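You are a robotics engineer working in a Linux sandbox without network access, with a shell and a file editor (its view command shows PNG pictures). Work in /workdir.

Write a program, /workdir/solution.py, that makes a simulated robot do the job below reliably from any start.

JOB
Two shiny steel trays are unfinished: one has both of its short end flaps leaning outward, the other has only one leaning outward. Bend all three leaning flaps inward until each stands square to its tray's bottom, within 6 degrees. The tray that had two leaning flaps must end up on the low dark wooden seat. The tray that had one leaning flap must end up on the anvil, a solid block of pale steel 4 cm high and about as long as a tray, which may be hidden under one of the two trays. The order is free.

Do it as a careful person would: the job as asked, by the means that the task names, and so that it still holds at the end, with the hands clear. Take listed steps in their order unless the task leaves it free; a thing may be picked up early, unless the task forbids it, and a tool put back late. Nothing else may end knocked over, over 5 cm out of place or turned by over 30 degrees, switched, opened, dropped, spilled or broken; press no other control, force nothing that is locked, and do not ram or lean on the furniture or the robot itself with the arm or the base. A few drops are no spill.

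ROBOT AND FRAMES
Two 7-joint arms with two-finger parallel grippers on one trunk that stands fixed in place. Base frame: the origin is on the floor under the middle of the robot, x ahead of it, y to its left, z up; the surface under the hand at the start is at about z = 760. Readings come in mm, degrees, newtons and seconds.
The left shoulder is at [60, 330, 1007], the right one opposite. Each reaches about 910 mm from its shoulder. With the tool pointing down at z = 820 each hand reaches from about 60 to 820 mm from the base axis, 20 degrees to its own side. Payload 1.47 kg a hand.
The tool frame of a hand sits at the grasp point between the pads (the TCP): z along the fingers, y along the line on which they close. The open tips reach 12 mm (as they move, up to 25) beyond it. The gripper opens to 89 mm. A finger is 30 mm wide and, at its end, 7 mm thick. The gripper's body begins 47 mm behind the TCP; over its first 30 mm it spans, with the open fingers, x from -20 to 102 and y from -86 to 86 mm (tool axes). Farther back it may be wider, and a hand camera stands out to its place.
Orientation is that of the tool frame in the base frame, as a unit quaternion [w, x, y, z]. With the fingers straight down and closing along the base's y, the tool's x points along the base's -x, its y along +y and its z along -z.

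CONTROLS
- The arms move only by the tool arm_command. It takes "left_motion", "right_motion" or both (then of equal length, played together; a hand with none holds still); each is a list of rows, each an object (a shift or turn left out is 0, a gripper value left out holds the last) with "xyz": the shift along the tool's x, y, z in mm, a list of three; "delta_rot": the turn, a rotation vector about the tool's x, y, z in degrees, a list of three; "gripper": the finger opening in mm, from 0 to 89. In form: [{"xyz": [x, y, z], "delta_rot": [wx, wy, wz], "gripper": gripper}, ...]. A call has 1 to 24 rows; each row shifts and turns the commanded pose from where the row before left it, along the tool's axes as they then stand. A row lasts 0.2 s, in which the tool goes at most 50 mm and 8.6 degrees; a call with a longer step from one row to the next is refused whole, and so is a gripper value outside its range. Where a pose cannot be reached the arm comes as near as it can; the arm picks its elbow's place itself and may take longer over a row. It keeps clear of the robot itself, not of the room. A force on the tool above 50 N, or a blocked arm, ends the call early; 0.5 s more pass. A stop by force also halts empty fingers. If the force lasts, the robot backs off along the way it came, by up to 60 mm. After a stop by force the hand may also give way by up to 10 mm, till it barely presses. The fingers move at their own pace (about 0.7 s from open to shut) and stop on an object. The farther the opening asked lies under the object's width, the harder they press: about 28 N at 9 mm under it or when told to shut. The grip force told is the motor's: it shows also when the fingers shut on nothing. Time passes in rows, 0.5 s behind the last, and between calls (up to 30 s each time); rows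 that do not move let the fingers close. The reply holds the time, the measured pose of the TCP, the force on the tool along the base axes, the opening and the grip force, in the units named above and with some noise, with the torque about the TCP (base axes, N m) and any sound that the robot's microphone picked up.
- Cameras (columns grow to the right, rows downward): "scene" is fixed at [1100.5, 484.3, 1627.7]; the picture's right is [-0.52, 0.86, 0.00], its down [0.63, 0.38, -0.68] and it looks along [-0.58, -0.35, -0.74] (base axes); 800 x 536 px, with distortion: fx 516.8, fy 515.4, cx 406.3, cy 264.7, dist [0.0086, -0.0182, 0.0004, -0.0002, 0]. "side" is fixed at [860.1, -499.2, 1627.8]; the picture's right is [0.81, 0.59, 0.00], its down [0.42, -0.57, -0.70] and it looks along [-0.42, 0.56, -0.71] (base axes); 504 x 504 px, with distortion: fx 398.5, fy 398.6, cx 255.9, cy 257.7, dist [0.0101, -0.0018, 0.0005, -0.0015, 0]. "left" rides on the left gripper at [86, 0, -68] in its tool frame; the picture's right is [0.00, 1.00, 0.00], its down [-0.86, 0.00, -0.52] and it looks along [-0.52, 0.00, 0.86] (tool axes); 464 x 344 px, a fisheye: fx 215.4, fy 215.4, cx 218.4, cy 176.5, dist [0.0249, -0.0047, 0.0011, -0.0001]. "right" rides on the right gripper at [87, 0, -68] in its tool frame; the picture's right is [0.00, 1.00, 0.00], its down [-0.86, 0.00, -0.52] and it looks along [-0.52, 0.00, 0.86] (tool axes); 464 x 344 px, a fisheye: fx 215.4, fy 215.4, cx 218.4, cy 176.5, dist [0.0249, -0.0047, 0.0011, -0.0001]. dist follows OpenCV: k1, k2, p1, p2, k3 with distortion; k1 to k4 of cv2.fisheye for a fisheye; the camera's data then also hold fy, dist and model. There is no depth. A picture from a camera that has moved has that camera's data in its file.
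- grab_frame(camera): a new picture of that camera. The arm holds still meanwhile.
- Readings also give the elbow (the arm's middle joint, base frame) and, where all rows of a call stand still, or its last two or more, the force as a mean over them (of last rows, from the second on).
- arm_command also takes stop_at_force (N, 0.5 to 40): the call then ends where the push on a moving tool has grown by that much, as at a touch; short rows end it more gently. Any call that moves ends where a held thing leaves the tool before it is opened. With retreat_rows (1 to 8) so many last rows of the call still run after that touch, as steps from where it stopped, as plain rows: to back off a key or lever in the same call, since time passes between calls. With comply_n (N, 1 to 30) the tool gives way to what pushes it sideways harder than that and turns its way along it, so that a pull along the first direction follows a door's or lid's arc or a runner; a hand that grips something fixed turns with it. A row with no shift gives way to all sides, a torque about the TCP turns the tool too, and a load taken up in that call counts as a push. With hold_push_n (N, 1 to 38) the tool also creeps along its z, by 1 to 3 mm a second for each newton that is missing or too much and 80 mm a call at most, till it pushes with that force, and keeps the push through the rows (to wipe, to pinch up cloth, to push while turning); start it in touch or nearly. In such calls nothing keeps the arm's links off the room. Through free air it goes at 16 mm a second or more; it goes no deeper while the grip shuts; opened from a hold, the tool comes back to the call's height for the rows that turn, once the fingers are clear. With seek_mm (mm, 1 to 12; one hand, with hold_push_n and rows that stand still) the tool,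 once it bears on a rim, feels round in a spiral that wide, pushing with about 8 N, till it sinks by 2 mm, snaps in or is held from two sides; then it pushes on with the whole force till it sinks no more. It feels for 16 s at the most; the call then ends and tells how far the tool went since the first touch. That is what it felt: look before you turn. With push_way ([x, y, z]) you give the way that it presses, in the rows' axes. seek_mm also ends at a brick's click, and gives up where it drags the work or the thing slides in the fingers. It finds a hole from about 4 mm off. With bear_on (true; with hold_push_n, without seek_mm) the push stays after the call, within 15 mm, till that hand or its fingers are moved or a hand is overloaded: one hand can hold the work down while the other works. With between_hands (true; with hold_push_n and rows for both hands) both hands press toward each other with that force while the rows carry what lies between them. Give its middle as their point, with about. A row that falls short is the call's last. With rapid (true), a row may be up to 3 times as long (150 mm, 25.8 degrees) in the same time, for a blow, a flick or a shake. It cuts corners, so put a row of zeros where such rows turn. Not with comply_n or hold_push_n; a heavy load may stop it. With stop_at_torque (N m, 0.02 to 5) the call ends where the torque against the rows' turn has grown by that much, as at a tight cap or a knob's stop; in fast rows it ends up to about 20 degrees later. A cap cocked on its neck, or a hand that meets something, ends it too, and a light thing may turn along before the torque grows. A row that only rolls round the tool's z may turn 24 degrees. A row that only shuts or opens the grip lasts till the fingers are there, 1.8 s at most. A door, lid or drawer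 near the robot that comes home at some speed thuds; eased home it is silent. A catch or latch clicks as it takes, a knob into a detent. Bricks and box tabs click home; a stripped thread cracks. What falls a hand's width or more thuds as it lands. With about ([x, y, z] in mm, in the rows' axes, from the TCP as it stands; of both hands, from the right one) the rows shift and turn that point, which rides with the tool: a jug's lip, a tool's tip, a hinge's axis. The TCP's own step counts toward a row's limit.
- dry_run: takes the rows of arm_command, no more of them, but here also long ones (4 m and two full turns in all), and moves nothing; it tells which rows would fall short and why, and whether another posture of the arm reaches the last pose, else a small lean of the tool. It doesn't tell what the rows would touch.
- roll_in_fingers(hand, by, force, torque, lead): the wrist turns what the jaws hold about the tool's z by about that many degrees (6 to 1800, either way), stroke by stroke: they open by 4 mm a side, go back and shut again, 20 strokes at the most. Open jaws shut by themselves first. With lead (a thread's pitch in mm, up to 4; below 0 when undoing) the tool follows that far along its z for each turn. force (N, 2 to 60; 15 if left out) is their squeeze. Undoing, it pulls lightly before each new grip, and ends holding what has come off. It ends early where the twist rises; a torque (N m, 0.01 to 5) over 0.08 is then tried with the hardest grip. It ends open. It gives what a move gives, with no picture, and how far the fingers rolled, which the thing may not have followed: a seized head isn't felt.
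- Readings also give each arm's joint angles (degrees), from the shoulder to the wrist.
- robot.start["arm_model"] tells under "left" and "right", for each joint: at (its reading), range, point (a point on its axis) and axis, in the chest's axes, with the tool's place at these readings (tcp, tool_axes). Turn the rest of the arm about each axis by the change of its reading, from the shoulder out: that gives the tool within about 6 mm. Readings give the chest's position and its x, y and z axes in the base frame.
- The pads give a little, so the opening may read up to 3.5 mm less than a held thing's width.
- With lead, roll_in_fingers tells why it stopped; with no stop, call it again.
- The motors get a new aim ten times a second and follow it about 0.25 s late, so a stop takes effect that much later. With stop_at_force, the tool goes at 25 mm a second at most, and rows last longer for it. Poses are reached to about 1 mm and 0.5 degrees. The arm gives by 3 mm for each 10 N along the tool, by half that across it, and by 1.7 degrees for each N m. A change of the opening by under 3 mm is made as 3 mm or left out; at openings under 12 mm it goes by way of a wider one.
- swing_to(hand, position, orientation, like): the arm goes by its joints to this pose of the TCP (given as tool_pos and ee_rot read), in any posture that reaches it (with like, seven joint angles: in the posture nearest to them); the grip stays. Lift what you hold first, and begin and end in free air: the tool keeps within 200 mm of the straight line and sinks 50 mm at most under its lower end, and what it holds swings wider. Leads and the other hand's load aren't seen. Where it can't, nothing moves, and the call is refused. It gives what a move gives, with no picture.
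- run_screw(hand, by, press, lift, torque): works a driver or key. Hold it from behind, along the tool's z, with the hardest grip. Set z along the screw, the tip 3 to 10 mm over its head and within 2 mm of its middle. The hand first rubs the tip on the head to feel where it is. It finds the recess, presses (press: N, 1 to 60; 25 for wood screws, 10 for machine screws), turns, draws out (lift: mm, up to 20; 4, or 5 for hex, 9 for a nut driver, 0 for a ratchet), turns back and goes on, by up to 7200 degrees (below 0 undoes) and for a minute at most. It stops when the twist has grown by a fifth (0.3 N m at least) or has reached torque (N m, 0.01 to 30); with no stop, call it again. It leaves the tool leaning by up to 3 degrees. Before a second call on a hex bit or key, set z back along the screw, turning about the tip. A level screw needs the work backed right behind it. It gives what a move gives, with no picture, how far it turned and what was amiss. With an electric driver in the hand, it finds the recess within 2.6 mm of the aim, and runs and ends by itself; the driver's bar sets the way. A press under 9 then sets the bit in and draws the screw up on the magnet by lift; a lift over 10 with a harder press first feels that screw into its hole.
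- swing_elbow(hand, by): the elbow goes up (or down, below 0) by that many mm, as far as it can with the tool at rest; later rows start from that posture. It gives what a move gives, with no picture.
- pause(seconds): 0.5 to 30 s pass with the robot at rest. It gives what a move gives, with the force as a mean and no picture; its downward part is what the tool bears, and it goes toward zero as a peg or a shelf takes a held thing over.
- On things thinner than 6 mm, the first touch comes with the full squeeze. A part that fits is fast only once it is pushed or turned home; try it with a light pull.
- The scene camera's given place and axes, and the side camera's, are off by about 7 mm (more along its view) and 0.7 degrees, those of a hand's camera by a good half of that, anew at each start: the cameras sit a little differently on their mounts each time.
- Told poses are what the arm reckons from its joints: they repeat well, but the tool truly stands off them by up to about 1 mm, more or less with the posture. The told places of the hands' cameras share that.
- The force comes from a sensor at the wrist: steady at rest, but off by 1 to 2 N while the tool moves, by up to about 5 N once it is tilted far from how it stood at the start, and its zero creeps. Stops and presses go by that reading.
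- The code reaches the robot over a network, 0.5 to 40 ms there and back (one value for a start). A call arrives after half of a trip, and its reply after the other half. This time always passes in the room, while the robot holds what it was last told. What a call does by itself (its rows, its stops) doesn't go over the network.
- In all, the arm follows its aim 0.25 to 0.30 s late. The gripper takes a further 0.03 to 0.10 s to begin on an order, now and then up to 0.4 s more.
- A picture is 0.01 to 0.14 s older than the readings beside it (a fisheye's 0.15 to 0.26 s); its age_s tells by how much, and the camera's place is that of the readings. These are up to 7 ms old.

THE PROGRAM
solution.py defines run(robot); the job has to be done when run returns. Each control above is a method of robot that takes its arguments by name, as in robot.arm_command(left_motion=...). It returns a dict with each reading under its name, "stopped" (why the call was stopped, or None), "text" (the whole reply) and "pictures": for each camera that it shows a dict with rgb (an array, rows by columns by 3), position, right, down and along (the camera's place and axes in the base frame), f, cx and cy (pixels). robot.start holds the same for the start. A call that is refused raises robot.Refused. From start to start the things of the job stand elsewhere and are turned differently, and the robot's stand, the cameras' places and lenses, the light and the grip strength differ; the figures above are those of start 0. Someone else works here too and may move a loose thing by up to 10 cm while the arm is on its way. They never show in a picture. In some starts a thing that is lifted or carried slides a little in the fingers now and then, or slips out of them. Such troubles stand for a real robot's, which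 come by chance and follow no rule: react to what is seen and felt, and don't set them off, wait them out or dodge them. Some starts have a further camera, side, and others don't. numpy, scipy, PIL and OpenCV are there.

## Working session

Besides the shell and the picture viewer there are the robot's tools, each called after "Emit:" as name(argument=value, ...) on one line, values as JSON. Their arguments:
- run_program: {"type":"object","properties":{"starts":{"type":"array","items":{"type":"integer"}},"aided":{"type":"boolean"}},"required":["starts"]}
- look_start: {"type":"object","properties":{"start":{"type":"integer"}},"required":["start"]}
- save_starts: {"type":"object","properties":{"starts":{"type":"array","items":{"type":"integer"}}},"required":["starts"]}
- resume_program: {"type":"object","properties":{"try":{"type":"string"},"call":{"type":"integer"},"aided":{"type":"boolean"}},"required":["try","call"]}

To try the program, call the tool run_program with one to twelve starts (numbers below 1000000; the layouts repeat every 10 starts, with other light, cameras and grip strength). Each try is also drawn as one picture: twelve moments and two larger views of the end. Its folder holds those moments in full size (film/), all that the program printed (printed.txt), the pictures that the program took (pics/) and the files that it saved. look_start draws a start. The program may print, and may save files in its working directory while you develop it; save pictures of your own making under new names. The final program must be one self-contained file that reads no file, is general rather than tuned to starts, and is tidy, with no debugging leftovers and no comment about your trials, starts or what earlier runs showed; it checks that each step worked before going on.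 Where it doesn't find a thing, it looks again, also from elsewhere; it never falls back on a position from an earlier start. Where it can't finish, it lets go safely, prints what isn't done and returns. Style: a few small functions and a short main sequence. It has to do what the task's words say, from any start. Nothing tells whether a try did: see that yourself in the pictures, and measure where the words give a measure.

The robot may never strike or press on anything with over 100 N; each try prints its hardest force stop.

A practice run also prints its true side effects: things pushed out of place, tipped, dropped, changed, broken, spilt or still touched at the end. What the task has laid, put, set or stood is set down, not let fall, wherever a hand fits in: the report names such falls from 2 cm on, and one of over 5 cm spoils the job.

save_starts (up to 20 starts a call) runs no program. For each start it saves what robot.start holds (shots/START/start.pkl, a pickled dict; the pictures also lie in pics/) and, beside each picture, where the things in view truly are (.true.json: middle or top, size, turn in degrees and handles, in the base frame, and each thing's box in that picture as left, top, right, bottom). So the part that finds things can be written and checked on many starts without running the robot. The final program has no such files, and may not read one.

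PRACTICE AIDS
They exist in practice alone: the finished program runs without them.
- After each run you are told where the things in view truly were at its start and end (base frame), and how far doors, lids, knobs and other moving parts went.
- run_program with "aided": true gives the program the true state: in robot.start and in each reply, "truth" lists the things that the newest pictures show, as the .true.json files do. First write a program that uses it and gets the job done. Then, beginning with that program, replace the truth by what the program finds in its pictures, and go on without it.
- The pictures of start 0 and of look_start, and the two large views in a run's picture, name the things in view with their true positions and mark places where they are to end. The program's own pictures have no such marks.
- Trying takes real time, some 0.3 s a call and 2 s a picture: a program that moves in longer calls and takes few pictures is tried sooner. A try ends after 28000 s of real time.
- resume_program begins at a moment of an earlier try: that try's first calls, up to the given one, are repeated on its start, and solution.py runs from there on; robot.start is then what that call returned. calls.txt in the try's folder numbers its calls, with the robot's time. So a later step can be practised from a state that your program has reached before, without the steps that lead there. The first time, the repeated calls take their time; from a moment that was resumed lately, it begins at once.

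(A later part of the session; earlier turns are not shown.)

Emit:
run_program(starts=[0,1,2,3,4,5,6,7,9,10,11,12], aided=true)

```text
start 0: the program ran to its end; ended at 127 s after 86 calls; force stops 0; side effects: none; picture: runs/005_start0/film.png
truly, at the start (base frame, mm): end flap middle [490.0, -1.0, 821.0], turned to 62.0 degrees (shut 0.0, open 90.0); end flap middle [490.0, 201.0, 821.0], turned to 62.0 degrees (shut 0.0, open 90.0); half-closed steel tray middle [490.0, 100.0, 800.0], turned -90.0 degrees; low wooden seat middle [785.0, 311.0, 789.0], turned 153.0 degrees; unclosed steel tray middle [378.0, -129.0, 760.0], turned -165.0 degrees; anvil block top [490.0, 100.0, 800.0], turned -90.0 degrees; end flap middle [281.0, -156.0, 781.0], turned to 62.0 degrees (shut 0.0, open 90.0); end flap middle [465.0, -105.0, 784.0], turned to 90.0 degrees (shut 0.0, open 90.0); long flap middle [393.0, -182.0, 784.0], turned to 90.0 degrees (shut 0.0, open 90.0); long flap middle [363.0, -76.0, 784.0], turned to 90.0 degrees (shut 0.0, open 90.0); small steel tray middle [640.0, -325.0, 917.0], turned -168.0 degrees; long flap middle [435.0, 100.0, 824.0], turned to 90.0 degrees (shut 0.0, open 90.0); small steel tray middle [608.0, -327.0, 811.0], turned -97.0 degrees; long flap middle [545.0, 100.0, 824.0], turned to 90.0 degrees (shut 0.0, open 90.0); small steel tray middle [632.0, -254.0, 781.0], turned -101.0 degrees; steel tray middle [653.0, -355.0, 864.0], turned -113.0 degrees
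truly, at the end (base frame, mm): end flap middle [865.0, 270.0, 842.0], turned to 90.3 degrees (shut 0.0, open 90.0); end flap middle [704.0, 352.0, 842.0], turned to 89.6 degrees (shut 0.0, open 90.0); half-closed steel tray middle [785.0, 311.0, 818.0], turned -27.0 degrees; low wooden seat middle [785.0, 311.0, 789.0], turned 153.0 degrees; unclosed steel tray middle [492.0, 99.0, 800.0], turned -90.0 degrees; anvil block top [490.0, 100.0, 800.0], turned -90.0 degrees; end flap middle [492.0, 9.0, 824.0], turned to 89.7 degrees (shut 0.0, open 90.0); long flap middle [437.0, 99.0, 824.0], turned to 90.0 degrees (shut 0.0, open 90.0); long flap middle [547.0, 99.0, 824.0], turned to 90.0 degrees (shut 0.0, open 90.0); end flap middle [492.0, 189.0, 824.0], turned to 90.5 degrees (shut 0.0, open 90.0); steel anvil block middle [490.0, 100.0, 780.0], turned -90.0 degrees; small steel tray middle [640.0, -325.0, 917.0], turned -168.0 degrees; small steel tray middle [669.0, -394.0, 927.0], turned -150.0 degrees; small steel tray middle [608.0, -327.0, 811.0], turned -97.0 degrees; steel tray middle [653.0, -355.0, 864.0], turned -113.0 degrees; long flap middle [760.0, 262.0, 842.0], turned to 90.0 degrees (shut 0.0, open 90.0)
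truly, parts that move: end flap turns from 0 (shut) to 90 (open) degrees: 62 at the start, 62 to 62 on the way, 62 at the end; end flap turns from 0 (shut) to 90 (open) degrees: 62 at the start, 62 to 62 on the way, 62 at the end; end flap turns from 0 (shut) to 90 (open) degrees: 62 at the start, 62 to 62 on the way, 62 at the end; end flap turns from 0 (shut) to 90 (open) degrees: 90 at the start, 90 to 90 on the way, 90 at the end; long flap turns from 0 (shut) to 90 (open) degrees: 90 at the start, 90 to 90 on the way, 90 at the end; long flap turns from 0 (shut) to 90 (open) degrees: 90 at the start, 90 to 90 on the way, 90 at the end; long flap turns from 0 (shut) to 90 (open) degrees: 90 at the start, 90 to 90 on the way, 90 at the end; long flap turns from 0 (shut) to 90 (open) degrees: 90 at the start, 90 to 90 on the way, 90 at the end

start 1: the program ran to its end; ended at 131 s after 86 calls; force stops 0; side effects: none; picture: runs/005_start1/film.png
truly, at the start (base frame, mm): end flap middle [490.0, 49.0, 821.0], turned to 62.0 degrees (shut 0.0, open 90.0); end flap middle [490.0, 251.0, 821.0], turned to 62.0 degrees (shut 0.0, open 90.0); half-closed steel tray middle [490.0, 150.0, 800.0], turned -90.0 degrees; low wooden seat middle [766.0, 329.0, 789.0], turned -117.0 degrees; unclosed steel tray middle [454.0, -82.0, 760.0], turned -109.0 degrees; anvil block top [490.0, 150.0, 800.0], turned -90.0 degrees; end flap middle [421.0, -177.0, 781.0], turned to 62.0 degrees (shut 0.0, open 90.0); long flap middle [402.0, -64.0, 784.0], turned to 90.0 degrees (shut 0.0, open 90.0); long flap middle [435.0, 150.0, 824.0], turned to 90.0 degrees (shut 0.0, open 90.0); long flap middle [506.0, -100.0, 784.0], turned to 90.0 degrees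 (shut 0.0, open 90.0); end flap middle [484.0, 3.0, 784.0], turned to 90.0 degrees (shut 0.0, open 90.0); long flap middle [545.0, 150.0, 824.0], turned to 90.0 degrees (shut 0.0, open 90.0); small steel tray middle [640.0, -275.0, 917.0], turned -168.0 degrees; steel anvil block middle [490.0, 150.0, 780.0], turned -90.0 degrees; small steel tray middle [608.0, -277.0, 811.0], turned -97.0 degrees; small steel tray middle [669.0, -344.0, 927.0], turned -150.0 degrees
truly, at the end (base frame, mm): end flap middle [726.0, 249.0, 842.0], turned to 89.5 degrees (shut 0.0, open 90.0); end flap middle [807.0, 410.0, 842.0], turned to 89.9 degrees (shut 0.0, open 90.0); half-closed steel tray middle [767.0, 330.0, 818.0], turned -117.0 degrees; low wooden seat middle [766.0, 329.0, 789.0], turned -117.0 degrees; unclosed steel tray middle [491.0, 150.0, 800.0], turned -90.0 degrees; anvil block top [490.0, 150.0, 800.0], turned -90.0 degrees; end flap middle [491.0, 60.0, 824.0], turned to 90.4 degrees (shut 0.0, open 90.0); long flap middle [436.0, 150.0, 824.0], turned to 90.0 degrees (shut 0.0, open 90.0); long flap middle [546.0, 150.0, 824.0], turned to 90.0 degrees (shut 0.0, open 90.0); end flap middle [491.0, 240.0, 824.0], turned to 90.5 degrees (shut 0.0, open 90.0); steel anvil block middle [490.0, 150.0, 780.0], turned -90.0 degrees; small steel tray middle [640.0, -275.0, 917.0], turned -168.0 degrees; small steel tray middle [669.0, -344.0, 927.0], turned -150.0 degrees; small steel tray middle [608.0, -277.0, 811.0], turned -97.0 degrees; steel tray middle [653.0, -305.0, 864.0], turned -113.0 degrees; long flap middle [718.0, 354.0, 842.0], turned to 90.0 degrees (shut 0.0, open 90.0)
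truly, parts that move: end flap turns from 0 (shut) to 90 (open) degrees: 62 at the start, 62 to 62 on the way, 62 at the end; end flap turns from 0 (shut) to 90 (open) degrees: 62 at the start, 62 to 62 on the way, 62 at the end; end flap turns from 0 (shut) to 90 (open) degrees: 62 at the start, 62 to 62 on the way, 62 at the end; long flap turns from 0 (shut) to 90 (open) degrees: 90 at the start, 90 to 90 on the way, 90 at the end; long flap turns from 0 (shut) to 90 (open) degrees: 90 at the start, 90 to 90 on the way, 90 at the end; long flap turns from 0 (shut) to 90 (open) degrees: 90 at the start, 90 to 90 on the way, 90 at the end; end flap turns from 0 (shut) to 90 (open) degrees: 90 at the start, 90 to 90 on the way, 90 at the end; long flap turns from 0 (shut) to 90 (open) degrees: 90 at the start, 90 to 90 on the way, 90 at the end

start 2: the program ran to its end; ended at 129 s after 86 calls; force stops 0; side effects: none; picture: runs/005_start2/film.png
truly, at the start (base frame, mm): end flap middle [540.0, 49.0, 821.0], turned to 62.0 degrees (shut 0.0, open 90.0); end flap middle [540.0, 251.0, 821.0], turned to 62.0 degrees (shut 0.0, open 90.0); half-closed steel tray middle [540.0, 150.0, 800.0], turned -90.0 degrees; low wooden seat middle [775.0, 303.0, 789.0], turned -20.0 degrees; unclosed steel tray middle [519.0, -95.0, 760.0], turned 179.0 degrees; anvil block top [540.0, 150.0, 800.0], turned -90.0 degrees; end flap middle [418.0, -94.0, 781.0], turned to 62.0 degrees (shut 0.0, open 90.0); long flap middle [485.0, 150.0, 824.0], turned to 90.0 degrees (shut 0.0, open 90.0); long flap middle [595.0, 150.0, 824.0], turned to 90.0 degrees (shut 0.0, open 90.0); steel anvil block middle [540.0, 150.0, 780.0], turned -90.0 degrees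; long flap middle [520.0, -40.0, 784.0], turned to 90.0 degrees (shut 0.0, open 90.0); long flap middle [518.0, -150.0, 784.0], turned to 90.0 degrees (shut 0.0, open 90.0); end flap middle [609.0, -96.0, 784.0], turned to 90.0 degrees (shut 0.0, open 90.0); small steel tray middle [690.0, -275.0, 917.0], turned -168.0 degrees
truly, at the end (base frame, mm): end flap middle [860.0, 272.0, 842.0], turned to 89.5 degrees (shut 0.0, open 90.0); end flap middle [691.0, 334.0, 842.0], turned to 89.9 degrees (shut 0.0, open 90.0); half-closed steel tray middle [776.0, 303.0, 818.0], turned -20.0 degrees; low wooden seat middle [775.0, 303.0, 789.0], turned -20.0 degrees; unclosed steel tray middle [541.0, 148.0, 800.0], turned -90.0 degrees; anvil block top [540.0, 150.0, 800.0], turned -90.0 degrees; end flap middle [541.0, 58.0, 824.0], turned to 89.7 degrees (shut 0.0, open 90.0); long flap middle [486.0, 148.0, 824.0], turned to 90.0 degrees (shut 0.0, open 90.0); long flap middle [596.0, 148.0, 824.0], turned to 90.0 degrees (shut 0.0, open 90.0); end flap middle [540.0, 237.0, 824.0], turned to 90.6 degrees (shut 0.0, open 90.0); steel anvil block middle [540.0, 150.0, 780.0], turned -90.0 degrees; long flap middle [757.0, 252.0, 842.0], turned to 90.0 degrees (shut 0.0, open 90.0); small steel tray middle [690.0, -275.0, 917.0], turned -168.0 degrees; small steel tray middle [719.0, -344.0, 927.0], turned -150.0 degrees; small steel tray middle [658.0, -277.0, 811.0], turned -97.0 degrees; steel tray middle [703.0, -305.0, 864.0], turned -113.0 degrees
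truly, parts that move: end flap turns from 0 (shut) to 90 (open) degrees: 62 at the start, 62 to 62 on the way, 62 at the end; end flap turns from 0 (shut) to 90 (open) degrees: 62 at the start, 62 to 62 on the way, 62 at the end; end flap turns from 0 (shut) to 90 (open) degrees: 62 at the start, 62 to 62 on the way, 62 at the end; long flap turns from 0 (shut) to 90 (open) degrees: 90 at the start, 90 to 90 on the way, 90 at the end; long flap turns from 0 (shut) to 90 (open) degrees: 90 at the start, 90 to 90 on the way, 90 at the end; long flap turns from 0 (shut) to 90 (open) degrees: 90 at the start, 90 to 90 on the way, 90 at the end; long flap turns from 0 (shut) to 90 (open) degrees: 90 at the start, 90 to 90 on the way, 90 at the end; end flap turns from 0 (shut) to 90 (open) degrees: 90 at the start, 90 to 90 on the way, 90 at the end

start 3: the program ran to its end; ended at 129 s after 86 calls; force stops 0; side effects: none; picture: runs/005_start3/film.png
truly, at the start (base frame, mm): end flap middle [443.0, 0.0, 821.0], turned to 62.0 degrees (shut 0.0, open 90.0); end flap middle [440.0, 202.0, 821.0], turned to 62.0 degrees (shut 0.0, open 90.0); half-closed steel tray middle [441.0, 101.0, 800.0], turned -89.0 degrees; low wooden seat middle [663.0, 273.0, 789.0], turned -118.0 degrees; unclosed steel tray middle [372.0, -102.0, 760.0], turned 37.0 degrees; anvil block top [440.0, 100.0, 800.0], turned -90.0 degrees; end flap middle [453.0, -41.0, 781.0], turned to 62.0 degrees (shut 0.0, open 90.0); small steel tray middle [590.0, -325.0, 917.0], turned -168.0 degrees; long flap middle [405.0, -146.0, 784.0], turned to 90.0 degrees (shut 0.0, open 90.0); long flap middle [386.0, 100.0, 824.0], turned to 90.0 degrees (shut 0.0, open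 90.0); long flap middle [496.0, 102.0, 824.0], turned to 90.0 degrees (shut 0.0, open 90.0); steel tray middle [696.0, -210.0, 870.0], turned 163.0 degrees; long flap middle [339.0, -58.0, 784.0], turned to 90.0 degrees (shut 0.0, open 90.0); small steel tray middle [558.0, -327.0, 811.0], turned -97.0 degrees; small steel tray middle [619.0, -394.0, 927.0], turned -150.0 degrees; steel anvil block middle [440.0, 100.0, 780.0], turned -90.0 degrees
truly, at the end (base frame, mm): end flap middle [621.0, 192.0, 842.0], turned to 89.8 degrees (shut 0.0, open 90.0); end flap middle [706.0, 351.0, 842.0], turned to 89.8 degrees (shut 0.0, open 90.0); half-closed steel tray middle [664.0, 271.0, 818.0], turned -118.0 degrees; low wooden seat middle [663.0, 273.0, 789.0], turned -118.0 degrees; unclosed steel tray middle [442.0, 103.0, 800.0], turned 91.0 degrees; anvil block top [440.0, 100.0, 800.0], turned -90.0 degrees; end flap middle [441.0, 193.0, 824.0], turned to 90.1 degrees (shut 0.0, open 90.0); long flap middle [387.0, 102.0, 824.0], turned to 90.0 degrees (shut 0.0, open 90.0); long flap middle [497.0, 103.0, 824.0], turned to 90.0 degrees (shut 0.0, open 90.0); end flap middle [443.0, 13.0, 824.0], turned to 90.8 degrees (shut 0.0, open 90.0); steel anvil block middle [440.0, 100.0, 780.0], turned -90.0 degrees; small steel tray middle [590.0, -325.0, 917.0], turned -168.0 degrees; small steel tray middle [619.0, -394.0, 927.0], turned -150.0 degrees; small steel tray middle [558.0, -327.0, 811.0], turned -97.0 degrees; steel tray middle [603.0, -355.0, 864.0], turned -113.0 degrees; long flap middle [615.0, 297.0, 842.0], turned to 90.0 degrees (shut 0.0, open 90.0)
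truly, parts that move: end flap turns from 0 (shut) to 90 (open) degrees: 62 at the start, 62 to 89.8 on the way, 89.8 at the end; end flap turns from 0 (shut) to 90 (open) degrees: 62 at the start, 62 to 62 on the way, 62 at the end; end flap turns from 0 (shut) to 90 (open) degrees: 62 at the start, 62 to 62 on the way, 62 at the end; long flap turns from 0 (shut) to 90 (open) degrees: 90 at the start, 90 to 90 on the way, 90 at the end; long flap turns from 0 (shut) to 90 (open) degrees: 90 at the start, 90 to 90 on the way, 90 at the end; long flap turns from 0 (shut) to 90 (open) degrees: 90 at the start, 90 to 90 on the way, 90 at the end; long flap turns from 0 (shut) to 90 (open) degrees: 90 at the start, 90 to 90 on the way, 90 at the end; end flap turns from 0 (shut) to 90 (open) degrees: 90 at the start, 90 to 90 on the way, 90 at the end

start 4: the program ran to its end; ended at 125 s after 86 calls; force stops 0; side effects: none; picture: runs/005_start4/film.png
truly, at the start (base frame, mm): end flap middle [540.0, -51.0, 821.0], turned to 62.0 degrees (shut 0.0, open 90.0); end flap middle [540.0, 151.0, 821.0], turned to 62.0 degrees (shut 0.0, open 90.0); half-closed steel tray middle [540.0, 50.0, 800.0], turned -90.0 degrees; low wooden seat middle [782.0, 169.0, 789.0], turned 162.0 degrees; unclosed steel tray middle [505.0, -207.0, 760.0], turned -85.0 degrees; anvil block top [540.0, 50.0, 800.0], turned -90.0 degrees; end flap middle [514.0, -308.0, 781.0], turned to 62.0 degrees (shut 0.0, open 90.0); long flap middle [450.0, -212.0, 784.0], turned to 90.0 degrees (shut 0.0, open 90.0); end flap middle [497.0, -117.0, 784.0], turned to 90.0 degrees (shut 0.0, open 90.0); long flap middle [560.0, -202.0, 784.0], turned to 90.0 degrees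 (shut 0.0, open 90.0); long flap middle [485.0, 50.0, 824.0], turned to 90.0 degrees (shut 0.0, open 90.0); small steel tray middle [690.0, -375.0, 917.0], turned -168.0 degrees; long flap middle [595.0, 50.0, 824.0], turned to 90.0 degrees (shut 0.0, open 90.0); steel anvil block middle [540.0, 50.0, 780.0], turned -90.0 degrees; small steel tray middle [658.0, -377.0, 811.0], turned -97.0 degrees; small steel tray middle [682.0, -304.0, 781.0], turned -101.0 degrees
truly, at the end (base frame, mm): end flap middle [866.0, 141.0, 842.0], turned to 89.8 degrees (shut 0.0, open 90.0); end flap middle [695.0, 197.0, 842.0], turned to 89.5 degrees (shut 0.0, open 90.0); half-closed steel tray middle [780.0, 169.0, 818.0], turned -18.0 degrees; low wooden seat middle [782.0, 169.0, 789.0], turned 162.0 degrees; unclosed steel tray middle [542.0, 47.0, 800.0], turned -90.0 degrees; anvil block top [540.0, 50.0, 800.0], turned -90.0 degrees; end flap middle [542.0, -43.0, 824.0], turned to 89.5 degrees (shut 0.0, open 90.0); long flap middle [487.0, 47.0, 824.0], turned to 90.0 degrees (shut 0.0, open 90.0); long flap middle [597.0, 47.0, 824.0], turned to 90.0 degrees (shut 0.0, open 90.0); end flap middle [542.0, 137.0, 824.0], turned to 90.4 degrees (shut 0.0, open 90.0); steel anvil block middle [540.0, 50.0, 780.0], turned -90.0 degrees; long flap middle [763.0, 116.0, 842.0], turned to 90.0 degrees (shut 0.0, open 90.0); small steel tray middle [690.0, -375.0, 917.0], turned -168.0 degrees; small steel tray middle [658.0, -377.0, 811.0], turned -97.0 degrees; long flap middle [797.0, 221.0, 842.0], turned to 90.0 degrees (shut 0.0, open 90.0); small steel tray middle [719.0, -444.0, 927.0], turned -150.0 degrees
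truly, parts that move: end flap turns from 0 (shut) to 90 (open) degrees: 62 at the start, 62 to 62 on the way, 62 at the end; end flap turns from 0 (shut) to 90 (open) degrees: 62 at the start, 62 to 90 on the way, 90 at the end; end flap turns from 0 (shut) to 90 (open) degrees: 62 at the start, 62 to 62 on the way, 62 at the end; long flap turns from 0 (shut) to 90 (open) degrees: 90 at the start, 90 to 90 on the way, 90 at the end; end flap turns from 0 (shut) to 90 (open) degrees: 90 at the start, 90 to 90 on the way, 90 at the end; long flap turns from 0 (shut) to 90 (open) degrees: 90 at the start, 90 to 90 on the way, 90 at the end; long flap turns from 0 (shut) to 90 (open) degrees: 90 at the start, 90 to 90 on the way, 90 at the end; long flap turns from 0 (shut) to 90 (open) degrees: 90 at the start, 90 to 90 on the way, 90 at the end

start 5: the program ran to its end; ended at 123 s after 86 calls; force stops 0; side effects: none; picture: runs/005_start5/film.png
truly, at the start (base frame, mm): end flap middle [440.0, -1.0, 821.0], turned to 62.0 degrees (shut 0.0, open 90.0); end flap middle [440.0, 201.0, 821.0], turned to 62.0 degrees (shut 0.0, open 90.0); half-closed steel tray middle [440.0, 100.0, 800.0], turned -90.0 degrees; low wooden seat middle [670.0, 200.0, 789.0], turned -90.0 degrees; unclosed steel tray middle [385.0, -107.0, 760.0], turned 90.0 degrees; anvil block top [440.0, 100.0, 800.0], turned -90.0 degrees; end flap middle [385.0, -6.0, 781.0], turned to 62.0 degrees (shut 0.0, open 90.0); long flap middle [385.0, 100.0, 824.0], turned to 90.0 degrees (shut 0.0, open 90.0); long flap middle [495.0, 100.0, 824.0], turned to 90.0 degrees (shut 0.0, open 90.0); steel anvil block middle [440.0, 100.0, 780.0], turned -90.0 degrees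; long flap middle [440.0, -107.0, 784.0], turned to 90.0 degrees (shut 0.0, open 90.0); small steel tray middle [590.0, -325.0, 917.0], turned -168.0 degrees; long flap middle [330.0, -107.0, 784.0], turned to 90.0 degrees (shut 0.0, open 90.0); end flap middle [385.0, -197.0, 784.0], turned to 90.0 degrees (shut 0.0, open 90.0); steel tray middle [696.0, -210.0, 870.0], turned 163.0 degrees; small steel tray middle [619.0, -394.0, 927.0], turned -150.0 degrees
truly, at the end (base frame, mm): end flap middle [670.0, 109.0, 842.0], turned to 90.0 degrees (shut 0.0, open 90.0); end flap middle [670.0, 289.0, 842.0], turned to 90.0 degrees (shut 0.0, open 90.0); half-closed steel tray middle [670.0, 199.0, 818.0], turned -90.0 degrees; low wooden seat middle [670.0, 200.0, 789.0], turned -90.0 degrees; unclosed steel tray middle [441.0, 103.0, 800.0], turned 90.0 degrees; anvil block top [440.0, 100.0, 800.0], turned -90.0 degrees; end flap middle [441.0, 194.0, 824.0], turned to 89.2 degrees (shut 0.0, open 90.0); long flap middle [386.0, 103.0, 824.0], turned to 90.0 degrees (shut 0.0, open 90.0); long flap middle [496.0, 103.0, 824.0], turned to 90.0 degrees (shut 0.0, open 90.0); end flap middle [441.0, 14.0, 824.0], turned to 90.7 degrees (shut 0.0, open 90.0); steel anvil block middle [440.0, 100.0, 780.0], turned -90.0 degrees; small steel tray middle [590.0, -325.0, 917.0], turned -168.0 degrees; small steel tray middle [619.0, -394.0, 927.0], turned -150.0 degrees; long flap middle [615.0, 199.0, 842.0], turned to 90.0 degrees (shut 0.0, open 90.0); small steel tray middle [558.0, -327.0, 811.0], turned -97.0 degrees; steel tray middle [603.0, -355.0, 864.0], turned -113.0 degrees
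truly, parts that move: end flap turns from 0 (shut) to 90 (open) degrees: 62 at the start, 62 to 62 on the way, 62 at the end; end flap turns from 0 (shut) to 90 (open) degrees: 62 at the start, 62 to 89.8 on the way, 89.8 at the end; end flap turns from 0 (shut) to 90 (open) degrees: 62 at the start, 62 to 62 on the way, 62 at the end; long flap turns from 0 (shut) to 90 (open) degrees: 90 at the start, 90 to 90 on the way, 90 at the end; long flap turns from 0 (shut) to 90 (open) degrees: 90 at the start, 90 to 90 on the way, 90 at the end; long flap turns from 0 (shut) to 90 (open) degrees: 90 at the start, 90 to 90 on the way, 90 at the end; long flap turns from 0 (shut) to 90 (open) degrees: 90 at the start, 90 to 90 on the way, 90 at the end; end flap turns from 0 (shut) to 90 (open) degrees: 90 at the start, 90 to 90 on the way, 90 at the end

start 6: the program ran to its end; ended at 125 s after 86 calls; force stops 0; side effects: none; picture: runs/005_start6/film.png
truly, at the start (base frame, mm): end flap middle [490.0, 49.0, 821.0], turned to 62.0 degrees (shut 0.0, open 90.0); end flap middle [490.0, 251.0, 821.0], turned to 62.0 degrees (shut 0.0, open 90.0); half-closed steel tray middle [490.0, 150.0, 800.0], turned -90.0 degrees; low wooden seat middle [793.0, 310.0, 789.0], turned -10.0 degrees; unclosed steel tray middle [529.0, -38.0, 760.0], turned 5.0 degrees; anvil block top [490.0, 150.0, 800.0], turned -90.0 degrees; end flap middle [630.0, -28.0, 781.0], turned to 62.0 degrees (shut 0.0, open 90.0); end flap middle [439.0, -47.0, 784.0], turned to 90.0 degrees (shut 0.0, open 90.0); long flap middle [534.0, -93.0, 784.0], turned to 90.0 degrees (shut 0.0, open 90.0); small steel tray middle [640.0, -275.0, 917.0], turned -168.0 degrees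; long flap middle [435.0, 150.0, 824.0], turned to 90.0 degrees (shut 0.0, open 90.0); long flap middle [524.0, 17.0, 784.0], turned to 90.0 degrees (shut 0.0, open 90.0); long flap middle [545.0, 150.0, 824.0], turned to 90.0 degrees (shut 0.0, open 90.0); small steel tray middle [608.0, -277.0, 811.0], turned -97.0 degrees; steel anvil block middle [490.0, 150.0, 780.0], turned -90.0 degrees; small steel tray middle [669.0, -344.0, 927.0], turned -150.0 degrees
truly, at the end (base frame, mm): end flap middle [883.0, 295.0, 842.0], turned to 89.9 degrees (shut 0.0, open 90.0); end flap middle [706.0, 326.0, 842.0], turned to 90.4 degrees (shut 0.0, open 90.0); half-closed steel tray middle [795.0, 310.0, 818.0], turned -10.0 degrees; low wooden seat middle [793.0, 310.0, 789.0], turned -10.0 degrees; unclosed steel tray middle [492.0, 152.0, 800.0], turned 90.0 degrees; anvil block top [490.0, 150.0, 800.0], turned -90.0 degrees; end flap middle [493.0, 242.0, 824.0], turned to 89.6 degrees (shut 0.0, open 90.0); long flap middle [437.0, 152.0, 824.0], turned to 90.0 degrees (shut 0.0, open 90.0); long flap middle [547.0, 152.0, 824.0], turned to 90.0 degrees (shut 0.0, open 90.0); end flap middle [492.0, 62.0, 824.0], turned to 90.9 degrees (shut 0.0, open 90.0); steel anvil block middle [490.0, 150.0, 780.0], turned -90.0 degrees; small steel tray middle [640.0, -275.0, 917.0], turned -168.0 degrees; small steel tray middle [669.0, -344.0, 927.0], turned -150.0 degrees; small steel tray middle [608.0, -277.0, 811.0], turned -97.0 degrees; steel tray middle [653.0, -305.0, 864.0], turned -113.0 degrees; long flap middle [785.0, 256.0, 842.0], turned to 90.0 degrees (shut 0.0, open 90.0)
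truly, parts that move: end flap turns from 0 (shut) to 90 (open) degrees: 62 at the start, 62 to 62 on the way, 62 at the end; end flap turns from 0 (shut) to 90 (open) degrees: 62 at the start, 62 to 62 on the way, 62 at the end; end flap turns from 0 (shut) to 90 (open) degrees: 62 at the start, 62 to 62 on the way, 62 at the end; end flap turns from 0 (shut) to 90 (open) degrees: 90 at the start, 90 to 90 on the way, 90 at the end; long flap turns from 0 (shut) to 90 (open) degrees: 90 at the start, 90 to 90 on the way, 90 at the end; long flap turns from 0 (shut) to 90 (open) degrees: 90 at the start, 90 to 90 on the way, 90 at the end; long flap turns from 0 (shut) to 90 (open) degrees: 90 at the start, 90 to 90 on the way, 90 at the end; long flap turns from 0 (shut) to 90 (open) degrees: 90 at the start, 90 to 90 on the way, 90 at the end

start 7: the program ran to its end; ended at 127 s after 86 calls; force stops 0; side effects: none; picture: runs/005_start7/film.png
truly, at the start (base frame, mm): end flap middle [540.0, -1.0, 821.0], turned to 62.0 degrees (shut 0.0, open 90.0); end flap middle [540.0, 201.0, 821.0], turned to 62.0 degrees (shut 0.0, open 90.0); half-closed steel tray middle [540.0, 100.0, 800.0], turned -90.0 degrees; low wooden seat middle [808.0, 293.0, 789.0], turned -133.0 degrees; unclosed steel tray middle [493.0, -101.0, 760.0], turned -84.0 degrees; anvil block top [540.0, 100.0, 800.0], turned -90.0 degrees; end flap middle [504.0, -202.0, 781.0], turned to 62.0 degrees (shut 0.0, open 90.0); long flap middle [485.0, 100.0, 824.0], turned to 90.0 degrees (shut 0.0, open 90.0); long flap middle [438.0, -107.0, 784.0], turned to 90.0 degrees (shut 0.0, open 90.0); long flap middle [595.0, 100.0, 824.0], turned to 90.0 degrees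 (shut 0.0, open 90.0); long flap middle [548.0, -95.0, 784.0], turned to 90.0 degrees (shut 0.0, open 90.0); small steel tray middle [690.0, -325.0, 917.0], turned -168.0 degrees; steel anvil block middle [540.0, 100.0, 780.0], turned -90.0 degrees; end flap middle [484.0, -12.0, 784.0], turned to 90.0 degrees (shut 0.0, open 90.0); small steel tray middle [658.0, -327.0, 811.0], turned -97.0 degrees; small steel tray middle [719.0, -394.0, 927.0], turned -150.0 degrees
truly, at the end (base frame, mm): end flap middle [748.0, 227.0, 842.0], turned to 89.9 degrees (shut 0.0, open 90.0); end flap middle [871.0, 359.0, 842.0], turned to 89.7 degrees (shut 0.0, open 90.0); half-closed steel tray middle [809.0, 293.0, 818.0], turned -133.0 degrees; low wooden seat middle [808.0, 293.0, 789.0], turned -133.0 degrees; unclosed steel tray middle [540.0, 99.0, 800.0], turned -90.0 degrees; anvil block top [540.0, 100.0, 800.0], turned -90.0 degrees; end flap middle [540.0, 9.0, 824.0], turned to 90.3 degrees (shut 0.0, open 90.0); long flap middle [485.0, 99.0, 824.0], turned to 90.0 degrees (shut 0.0, open 90.0); long flap middle [595.0, 99.0, 824.0], turned to 90.0 degrees (shut 0.0, open 90.0); end flap middle [540.0, 189.0, 824.0], turned to 90.4 degrees (shut 0.0, open 90.0); steel anvil block middle [540.0, 100.0, 780.0], turned -90.0 degrees; small steel tray middle [690.0, -325.0, 917.0], turned -168.0 degrees; small steel tray middle [719.0, -394.0, 927.0], turned -150.0 degrees; small steel tray middle [658.0, -327.0, 811.0], turned -97.0 degrees; steel tray middle [703.0, -355.0, 864.0], turned -113.0 degrees; long flap middle [769.0, 330.0, 842.0], turned to 90.0 degrees (shut 0.0, open 90.0)
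truly, parts that move: end flap turns from 0 (shut) to 90 (open) degrees: 62 at the start, 62 to 89.9 on the way, 89.9 at the end; end flap turns from 0 (shut) to 90 (open) degrees: 62 at the start, 62 to 62 on the way, 62 at the end; end flap turns from 0 (shut) to 90 (open) degrees: 62 at the start, 62 to 62 on the way, 62 at the end; long flap turns from 0 (shut) to 90 (open) degrees: 90 at the start, 90 to 90 on the way, 90 at the end; long flap turns from 0 (shut) to 90 (open) degrees: 90 at the start, 90 to 90 on the way, 90 at the end; long flap turns from 0 (shut) to 90 (open) degrees: 90 at the start, 90 to 90 on the way, 90 at the end; long flap turns from 0 (shut) to 90 (open) degrees: 90 at the start, 90 to 90 on the way, 90 at the end; end flap turns from 0 (shut) to 90 (open) degrees: 90 at the start, 90 to 90 on the way, 90 at the end

start 9: the program ran to its end; ended at 121 s after 84 calls; force stops 0; side effects: none; picture: runs/005_start9/film.png
truly, at the start (base frame, mm): end flap middle [490.0, -51.0, 821.0], turned to 62.0 degrees (shut 0.0, open 90.0); end flap middle [490.0, 151.0, 821.0], turned to 62.0 degrees (shut 0.0, open 90.0); half-closed steel tray middle [490.0, 50.0, 800.0], turned -90.0 degrees; low wooden seat middle [715.0, 224.0, 789.0], turned 72.0 degrees; unclosed steel tray middle [398.0, -163.0, 760.0], turned 37.0 degrees; anvil block top [490.0, 50.0, 800.0], turned -90.0 degrees; end flap middle [478.0, -102.0, 781.0], turned to 62.0 degrees (shut 0.0, open 90.0); long flap middle [431.0, -207.0, 784.0], turned to 90.0 degrees (shut 0.0, open 90.0); end flap middle [326.0, -218.0, 784.0], turned to 90.0 degrees (shut 0.0, open 90.0); long flap middle [365.0, -119.0, 784.0], turned to 90.0 degrees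 (shut 0.0, open 90.0); small steel tray middle [640.0, -375.0, 917.0], turned -168.0 degrees; long flap middle [435.0, 50.0, 824.0], turned to 90.0 degrees (shut 0.0, open 90.0); small steel tray middle [608.0, -377.0, 811.0], turned -97.0 degrees; long flap middle [545.0, 50.0, 824.0], turned to 90.0 degrees (shut 0.0, open 90.0); small steel tray middle [669.0, -444.0, 927.0], turned -150.0 degrees; steel tray middle [653.0, -405.0, 864.0], turned -113.0 degrees
truly, at the end (base frame, mm): end flap middle [688.0, 137.0, 842.0], turned to 90.0 degrees (shut 0.0, open 90.0); end flap middle [744.0, 309.0, 842.0], turned to 89.3 degrees (shut 0.0, open 90.0); half-closed steel tray middle [716.0, 223.0, 818.0], turned -108.0 degrees; low wooden seat middle [715.0, 224.0, 789.0], turned 72.0 degrees; unclosed steel tray middle [491.0, 51.0, 800.0], turned 90.0 degrees; anvil block top [490.0, 50.0, 800.0], turned -90.0 degrees; end flap middle [491.0, 140.0, 824.0], turned to 90.1 degrees (shut 0.0, open 90.0); long flap middle [436.0, 51.0, 824.0], turned to 90.0 degrees (shut 0.0, open 90.0); long flap middle [546.0, 50.0, 824.0], turned to 90.0 degrees (shut 0.0, open 90.0); end flap middle [491.0, -39.0, 824.0], turned to 90.4 degrees (shut 0.0, open 90.0); steel anvil block middle [490.0, 50.0, 780.0], turned -90.0 degrees; small steel tray middle [640.0, -375.0, 917.0], turned -168.0 degrees; long flap middle [664.0, 240.0, 842.0], turned to 90.0 degrees (shut 0.0, open 90.0); small steel tray middle [669.0, -444.0, 927.0], turned -150.0 degrees; small steel tray middle [608.0, -377.0, 811.0], turned -97.0 degrees; steel tray middle [653.0, -405.0, 864.0], turned -113.0 degrees
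truly, parts that move: end flap turns from 0 (shut) to 90 (open) degrees: 62 at the start, 62 to 90 on the way, 90 at the end; end flap turns from 0 (shut) to 90 (open) degrees: 62 at the start, 62 to 89.3 on the way, 89.3 at the end; end flap turns from 0 (shut) to 90 (open) degrees: 62 at the start, 62 to 62 on the way, 62 at the end; long flap turns from 0 (shut) to 90 (open) degrees: 90 at the start, 90 to 90 on the way, 90 at the end; end flap turns from 0 (shut) to 90 (open) degrees: 90 at the start, 90 to 90 on the way, 90 at the end; long flap turns from 0 (shut) to 90 (open) degrees: 90 at the start, 90 to 90 on the way, 90 at the end; long flap turns from 0 (shut) to 90 (open) degrees: 90 at the start, 90 to 90 on the way, 90 at the end; long flap turns from 0 (shut) to 90 (open) degrees: 90 at the start, 90 to 90 on the way, 90 at the end

start 10: the program ran to its end; ended at 127 s after 86 calls; force stops 0; side effects: none; picture: runs/005_start10/film.png
truly, at the start (base frame, mm): end flap middle [490.0, -1.0, 821.0], turned to 62.0 degrees (shut 0.0, open 90.0); end flap middle [490.0, 201.0, 821.0], turned to 62.0 degrees (shut 0.0, open 90.0); half-closed steel tray middle [490.0, 100.0, 800.0], turned -90.0 degrees; low wooden seat middle [785.0, 311.0, 789.0], turned 153.0 degrees; unclosed steel tray middle [378.0, -129.0, 760.0], turned -165.0 degrees; anvil block top [490.0, 100.0, 800.0], turned -90.0 degrees; end flap middle [281.0, -156.0, 781.0], turned to 62.0 degrees (shut 0.0, open 90.0); end flap middle [465.0, -105.0, 784.0], turned to 90.0 degrees (shut 0.0, open 90.0); long flap middle [393.0, -182.0, 784.0], turned to 90.0 degrees (shut 0.0, open 90.0); long flap middle [363.0, -76.0, 784.0], turned to 90.0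 degrees (shut 0.0, open 90.0); long flap middle [435.0, 100.0, 824.0], turned to 90.0 degrees (shut 0.0, open 90.0); small steel tray middle [640.0, -325.0, 917.0], turned -168.0 degrees; long flap middle [545.0, 100.0, 824.0], turned to 90.0 degrees (shut 0.0, open 90.0); small steel tray middle [608.0, -327.0, 811.0], turned -97.0 degrees; steel anvil block middle [490.0, 100.0, 780.0], turned -90.0 degrees; small steel tray middle [632.0, -254.0, 781.0], turned -101.0 degrees
truly, at the end (base frame, mm): end flap middle [866.0, 271.0, 842.0], turned to 89.6 degrees (shut 0.0, open 90.0); end flap middle [705.0, 352.0, 842.0], turned to 89.3 degrees (shut 0.0, open 90.0); half-closed steel tray middle [785.0, 311.0, 818.0], turned -27.0 degrees; low wooden seat middle [785.0, 311.0, 789.0], turned 153.0 degrees; unclosed steel tray middle [491.0, 100.0, 800.0], turned -90.0 degrees; anvil block top [490.0, 100.0, 800.0], turned -90.0 degrees; end flap middle [491.0, 10.0, 824.0], turned to 90.4 degrees (shut 0.0, open 90.0); long flap middle [436.0, 100.0, 824.0], turned to 90.0 degrees (shut 0.0, open 90.0); long flap middle [546.0, 100.0, 824.0], turned to 90.0 degrees (shut 0.0, open 90.0); end flap middle [491.0, 190.0, 824.0], turned to 90.6 degrees (shut 0.0, open 90.0); steel anvil block middle [490.0, 100.0, 780.0], turned -90.0 degrees; small steel tray middle [640.0, -325.0, 917.0], turned -168.0 degrees; small steel tray middle [669.0, -394.0, 927.0], turned -150.0 degrees; small steel tray middle [608.0, -327.0, 811.0], turned -97.0 degrees; steel tray middle [653.0, -355.0, 864.0], turned -113.0 degrees; long flap middle [760.0, 262.0, 842.0], turned to 90.0 degrees (shut 0.0, open 90.0)
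truly, parts that move: end flap turns from 0 (shut) to 90 (open) degrees: 62 at the start, 62 to 62 on the way, 62 at the end; end flap turns from 0 (shut) to 90 (open) degrees: 62 at the start, 62 to 62 on the way, 62 at the end; end flap turns from 0 (shut) to 90 (open) degrees: 62 at the start, 62 to 62 on the way, 62 at the end; end flap turns from 0 (shut) to 90 (open) degrees: 90 at the start, 90 to 90 on the way, 90 at the end; long flap turns from 0 (shut) to 90 (open) degrees: 90 at the start, 90 to 90 on the way, 90 at the end; long flap turns from 0 (shut) to 90 (open) degrees: 90 at the start, 90 to 90 on the way, 90 at the end; long flap turns from 0 (shut) to 90 (open) degrees: 90 at the start, 90 to 90 on the way, 90 at the end; long flap turns from 0 (shut) to 90 (open) degrees: 90 at the start, 90 to 90 on the way, 90 at the end

start 11: the program ran to its end; ended at 127 s after 86 calls; force stops 0; side effects: none; picture: runs/005_start11/film.png
truly, at the start (base frame, mm): end flap middle [490.0, 49.0, 821.0], turned to 62.0 degrees (shut 0.0, open 90.0); end flap middle [490.0, 251.0, 821.0], turned to 62.0 degrees (shut 0.0, open 90.0); half-closed steel tray middle [490.0, 150.0, 800.0], turned -90.0 degrees; low wooden seat middle [766.0, 329.0, 789.0], turned -117.0 degrees; unclosed steel tray middle [454.0, -82.0, 760.0], turned -109.0 degrees; anvil block top [490.0, 150.0, 800.0], turned -90.0 degrees; end flap middle [421.0, -177.0, 781.0], turned to 62.0 degrees (shut 0.0, open 90.0); long flap middle [402.0, -64.0, 784.0], turned to 90.0 degrees (shut 0.0, open 90.0); long flap middle [506.0, -100.0, 784.0], turned to 90.0 degrees (shut 0.0, open 90.0); end flap middle [484.0, 3.0, 784.0], turned to 90.0 degrees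 (shut 0.0, open 90.0); long flap middle [435.0, 150.0, 824.0], turned to 90.0 degrees (shut 0.0, open 90.0); small steel tray middle [640.0, -275.0, 917.0], turned -168.0 degrees; small steel tray middle [608.0, -277.0, 811.0], turned -97.0 degrees; long flap middle [545.0, 150.0, 824.0], turned to 90.0 degrees (shut 0.0, open 90.0); steel anvil block middle [490.0, 150.0, 780.0], turned -90.0 degrees; small steel tray middle [632.0, -204.0, 781.0], turned -101.0 degrees
truly, at the end (base frame, mm): end flap middle [725.0, 249.0, 842.0], turned to 89.6 degrees (shut 0.0, open 90.0); end flap middle [807.0, 410.0, 842.0], turned to 89.4 degrees (shut 0.0, open 90.0); half-closed steel tray middle [766.0, 330.0, 818.0], turned -117.0 degrees; low wooden seat middle [766.0, 329.0, 789.0], turned -117.0 degrees; unclosed steel tray middle [487.0, 152.0, 800.0], turned -90.0 degrees; anvil block top [490.0, 150.0, 800.0], turned -90.0 degrees; end flap middle [487.0, 62.0, 824.0], turned to 90.7 degrees (shut 0.0, open 90.0); long flap middle [432.0, 152.0, 824.0], turned to 90.0 degrees (shut 0.0, open 90.0); long flap middle [542.0, 151.0, 824.0], turned to 90.0 degrees (shut 0.0, open 90.0); end flap middle [488.0, 241.0, 824.0], turned to 90.5 degrees (shut 0.0, open 90.0); steel anvil block middle [490.0, 150.0, 780.0], turned -90.0 degrees; small steel tray middle [640.0, -275.0, 917.0], turned -168.0 degrees; small steel tray middle [669.0, -344.0, 927.0], turned -150.0 degrees; small steel tray middle [608.0, -277.0, 811.0], turned -97.0 degrees; steel tray middle [653.0, -305.0, 864.0], turned -113.0 degrees; long flap middle [717.0, 354.0, 842.0], turned to 90.0 degrees (shut 0.0, open 90.0)
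truly, parts that move: end flap turns from 0 (shut) to 90 (open) degrees: 62 at the start, 62 to 62 on the way, 62 at the end; end flap turns from 0 (shut) to 90 (open) degrees: 62 at the start, 62 to 90.4 on the way, 90.4 at the end; end flap turns from 0 (shut) to 90 (open) degrees: 62 at the start, 62 to 62 on the way, 62 at the end; long flap turns from 0 (shut) to 90 (open) degrees: 90 at the start, 90 to 90 on the way, 90 at the end; long flap turns from 0 (shut) to 90 (open) degrees: 90 at the start, 90 to 90 on the way, 90 at the end; end flap turns from 0 (shut) to 90 (open) degrees: 90 at the start, 90 to 90 on the way, 90 at the end; long flap turns from 0 (shut) to 90 (open) degrees: 90 at the start, 90 to 90 on the way, 90 at the end; long flap turns from 0 (shut) to 90 (open) degrees: 90 at the start, 90 to 90 on the way, 90 at the end

start 12: the program ran to its end; ended at 127 s after 86 calls; force stops 0; side effects: none; picture: runs/005_start12/film.png
truly, at the start (base frame, mm): end flap middle [540.0, 49.0, 821.0], turned to 62.0 degrees (shut 0.0, open 90.0); end flap middle [540.0, 251.0, 821.0], turned to 62.0 degrees (shut 0.0, open 90.0); half-closed steel tray middle [540.0, 150.0, 800.0], turned -90.0 degrees; low wooden seat middle [775.0, 303.0, 789.0], turned -20.0 degrees; unclosed steel tray middle [519.0, -95.0, 760.0], turned 179.0 degrees; anvil block top [540.0, 150.0, 800.0], turned -90.0 degrees; end flap middle [418.0, -94.0, 781.0], turned to 62.0 degrees (shut 0.0, open 90.0); long flap middle [520.0, -40.0, 784.0], turned to 90.0 degrees (shut 0.0, open 90.0); end flap middle [609.0, -96.0, 784.0], turned to 90.0 degrees (shut 0.0, open 90.0); long flap middle [518.0, -150.0, 784.0], turned to 90.0 degrees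 (shut 0.0, open 90.0); small steel tray middle [690.0, -275.0, 917.0], turned -168.0 degrees; long flap middle [485.0, 150.0, 824.0], turned to 90.0 degrees (shut 0.0, open 90.0); small steel tray middle [658.0, -277.0, 811.0], turned -97.0 degrees; steel tray middle [796.0, -160.0, 870.0], turned 163.0 degrees; long flap middle [595.0, 150.0, 824.0], turned to 90.0 degrees (shut 0.0, open 90.0); small steel tray middle [682.0, -204.0, 781.0], turned -101.0 degrees
truly, at the end (base frame, mm): end flap middle [861.0, 272.0, 842.0], turned to 89.0 degrees (shut 0.0, open 90.0); end flap middle [691.0, 334.0, 842.0], turned to 89.9 degrees (shut 0.0, open 90.0); half-closed steel tray middle [776.0, 303.0, 818.0], turned -20.0 degrees; low wooden seat middle [775.0, 303.0, 789.0], turned -20.0 degrees; unclosed steel tray middle [541.0, 148.0, 800.0], turned -90.0 degrees; anvil block top [540.0, 150.0, 800.0], turned -90.0 degrees; end flap middle [541.0, 58.0, 824.0], turned to 89.6 degrees (shut 0.0, open 90.0); long flap middle [486.0, 148.0, 824.0], turned to 90.0 degrees (shut 0.0, open 90.0); long flap middle [596.0, 148.0, 824.0], turned to 90.0 degrees (shut 0.0, open 90.0); end flap middle [541.0, 238.0, 824.0], turned to 90.5 degrees (shut 0.0, open 90.0); steel anvil block middle [540.0, 150.0, 780.0], turned -90.0 degrees; long flap middle [757.0, 251.0, 842.0], turned to 90.0 degrees (shut 0.0, open 90.0); small steel tray middle [690.0, -275.0, 917.0], turned -168.0 degrees; small steel tray middle [719.0, -344.0, 927.0], turned -150.0 degrees; small steel tray middle [658.0, -277.0, 811.0], turned -97.0 degrees; steel tray middle [703.0, -305.0, 864.0], turned -113.0 degrees
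truly, parts that move: end flap turns from 0 (shut) to 90 (open) degrees: 62 at the start, 62 to 62 on the way, 62 at the end; end flap turns from 0 (shut) to 90 (open) degrees: 62 at the start, 62 to 90 on the way, 90 at the end; end flap turns from 0 (shut) to 90 (open) degrees: 62 at the start, 62 to 62 on the way, 62 at the end; long flap turns from 0 (shut) to 90 (open) degrees: 90 at the start, 90 to 90 on the way, 90 at the end; end flap turns from 0 (shut) to 90 (open) degrees: 90 at the start, 90 to 90 on the way, 90 at the end; long flap turns from 0 (shut) to 90 (open) degrees: 90 at the start, 90 to 90 on the way, 90 at the end; long flap turns from 0 (shut) to 90 (open) degrees: 90 at the start, 90 to 90 on the way, 90 at the end; long flap turns from 0 (shut) to 90 (open) degrees: 90 at the start, 90 to 90 on the way, 90 at the end
```

```bash
cd /workdir; for d in runs/005_start*; do echo "$d: maxF $(grep '  sq' $d/log.txt | tr -d '[]' | awk '{if($5>m)m=$5; if($6>m)m=$6} END{print m}') lastgap $(grep -B1 '^     flaps' $d/log.txt | grep '  sq' | tr -d '[]' | awk '{printf "%.1f ",$4}') $(grep -c MOVED $d/log.txt) moved; $(grep 'lifted' $d/log.txt | sed 's/.*F \(\[[^]]*\]\).*w \(.*\)/\1 \2/' | tr '\n' ' ')"; grep 'NOTE' $d/log.txt | grep -v 'as much as was asked' | cut -c1-170; done
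```

```text
runs/005_start0: maxF 31.6 lastgap 210.5 210.6  0 moved; [0.1, 0.1, -1.0] 0.8/23.5 [0.0, -0.2, -1.6] 0.8/24.3 
runs/005_start1: maxF 29.5 lastgap 210.9 210.3  0 moved; [-0.1, -0.3, -2.0] 0.9/23.7 [0.1, 0.1, -1.7] 0.9/23.3 
runs/005_start10: maxF 28. lastgap 210.7 210.1  0 moved; [-0.5, 0.1, -1.7] 0.6/23.0 [-0.1, 0.0, -1.5] 0.6/23.4 
runs/005_start11: maxF 29.5 lastgap 211.0 210.0  0 moved; [0.2, 0.3, -1.4] 0.8/23.6 [0.2, -0.6, -1.9] 0.8/23.3 
runs/005_start12: maxF 29.7 lastgap 211.0 210.3  0 moved; [0.2, 0.1, -1.0] 0.8/23.7 [0.1, 0.1, -1.2] 0.8/23.7 
runs/005_start2: maxF 29.6 lastgap 210.7 210.4  0 moved; [-0.2, 0.2, -2.0] 0.8/23.4 [0.2, -0.1, -1.5] 0.8/23.5 
runs/005_start3: maxF 31.3 lastgap 210.5 210.3  0 moved; [0.1, 0.0, -1.2] 0.8/23.3 [-0.1, 0.0, -1.8] 0.8/23.3 
runs/005_start4: maxF 27.3 lastgap 210.6 210.1  0 moved; [-0.5, 0.0, -1.4] 0.8/23.1 [-0.1, 0.2, -1.8] 0.8/23.6 
runs/005_start5: maxF 32.7 lastgap 210.4 210.4  0 moved; [0.1, -0.1, -1.5] 0.7/23.6 [0.4, 0.0, -1.4] 0.7/24.0 
runs/005_start6: maxF 31. lastgap 210.1 209.7  0 moved; [0.1, 0.4, -1.4] 0.8/23.1 [-0.1, 0.4, -1.5] 0.8/23.7 
runs/005_start7: maxF 27.8 lastgap 211.3 210.9  0 moved; [0.1, -0.2, -1.8] 0.8/18.6 [0.2, 0.3, -1.3] 0.8/19.0 
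runs/005_start9: maxF 29.7 lastgap 210.0 209.4  0 moved; [-0.2, -0.3, -1.1] 0.8/23.6 [-0.1, -0.3, -1.2] 0.8/23.6 
```

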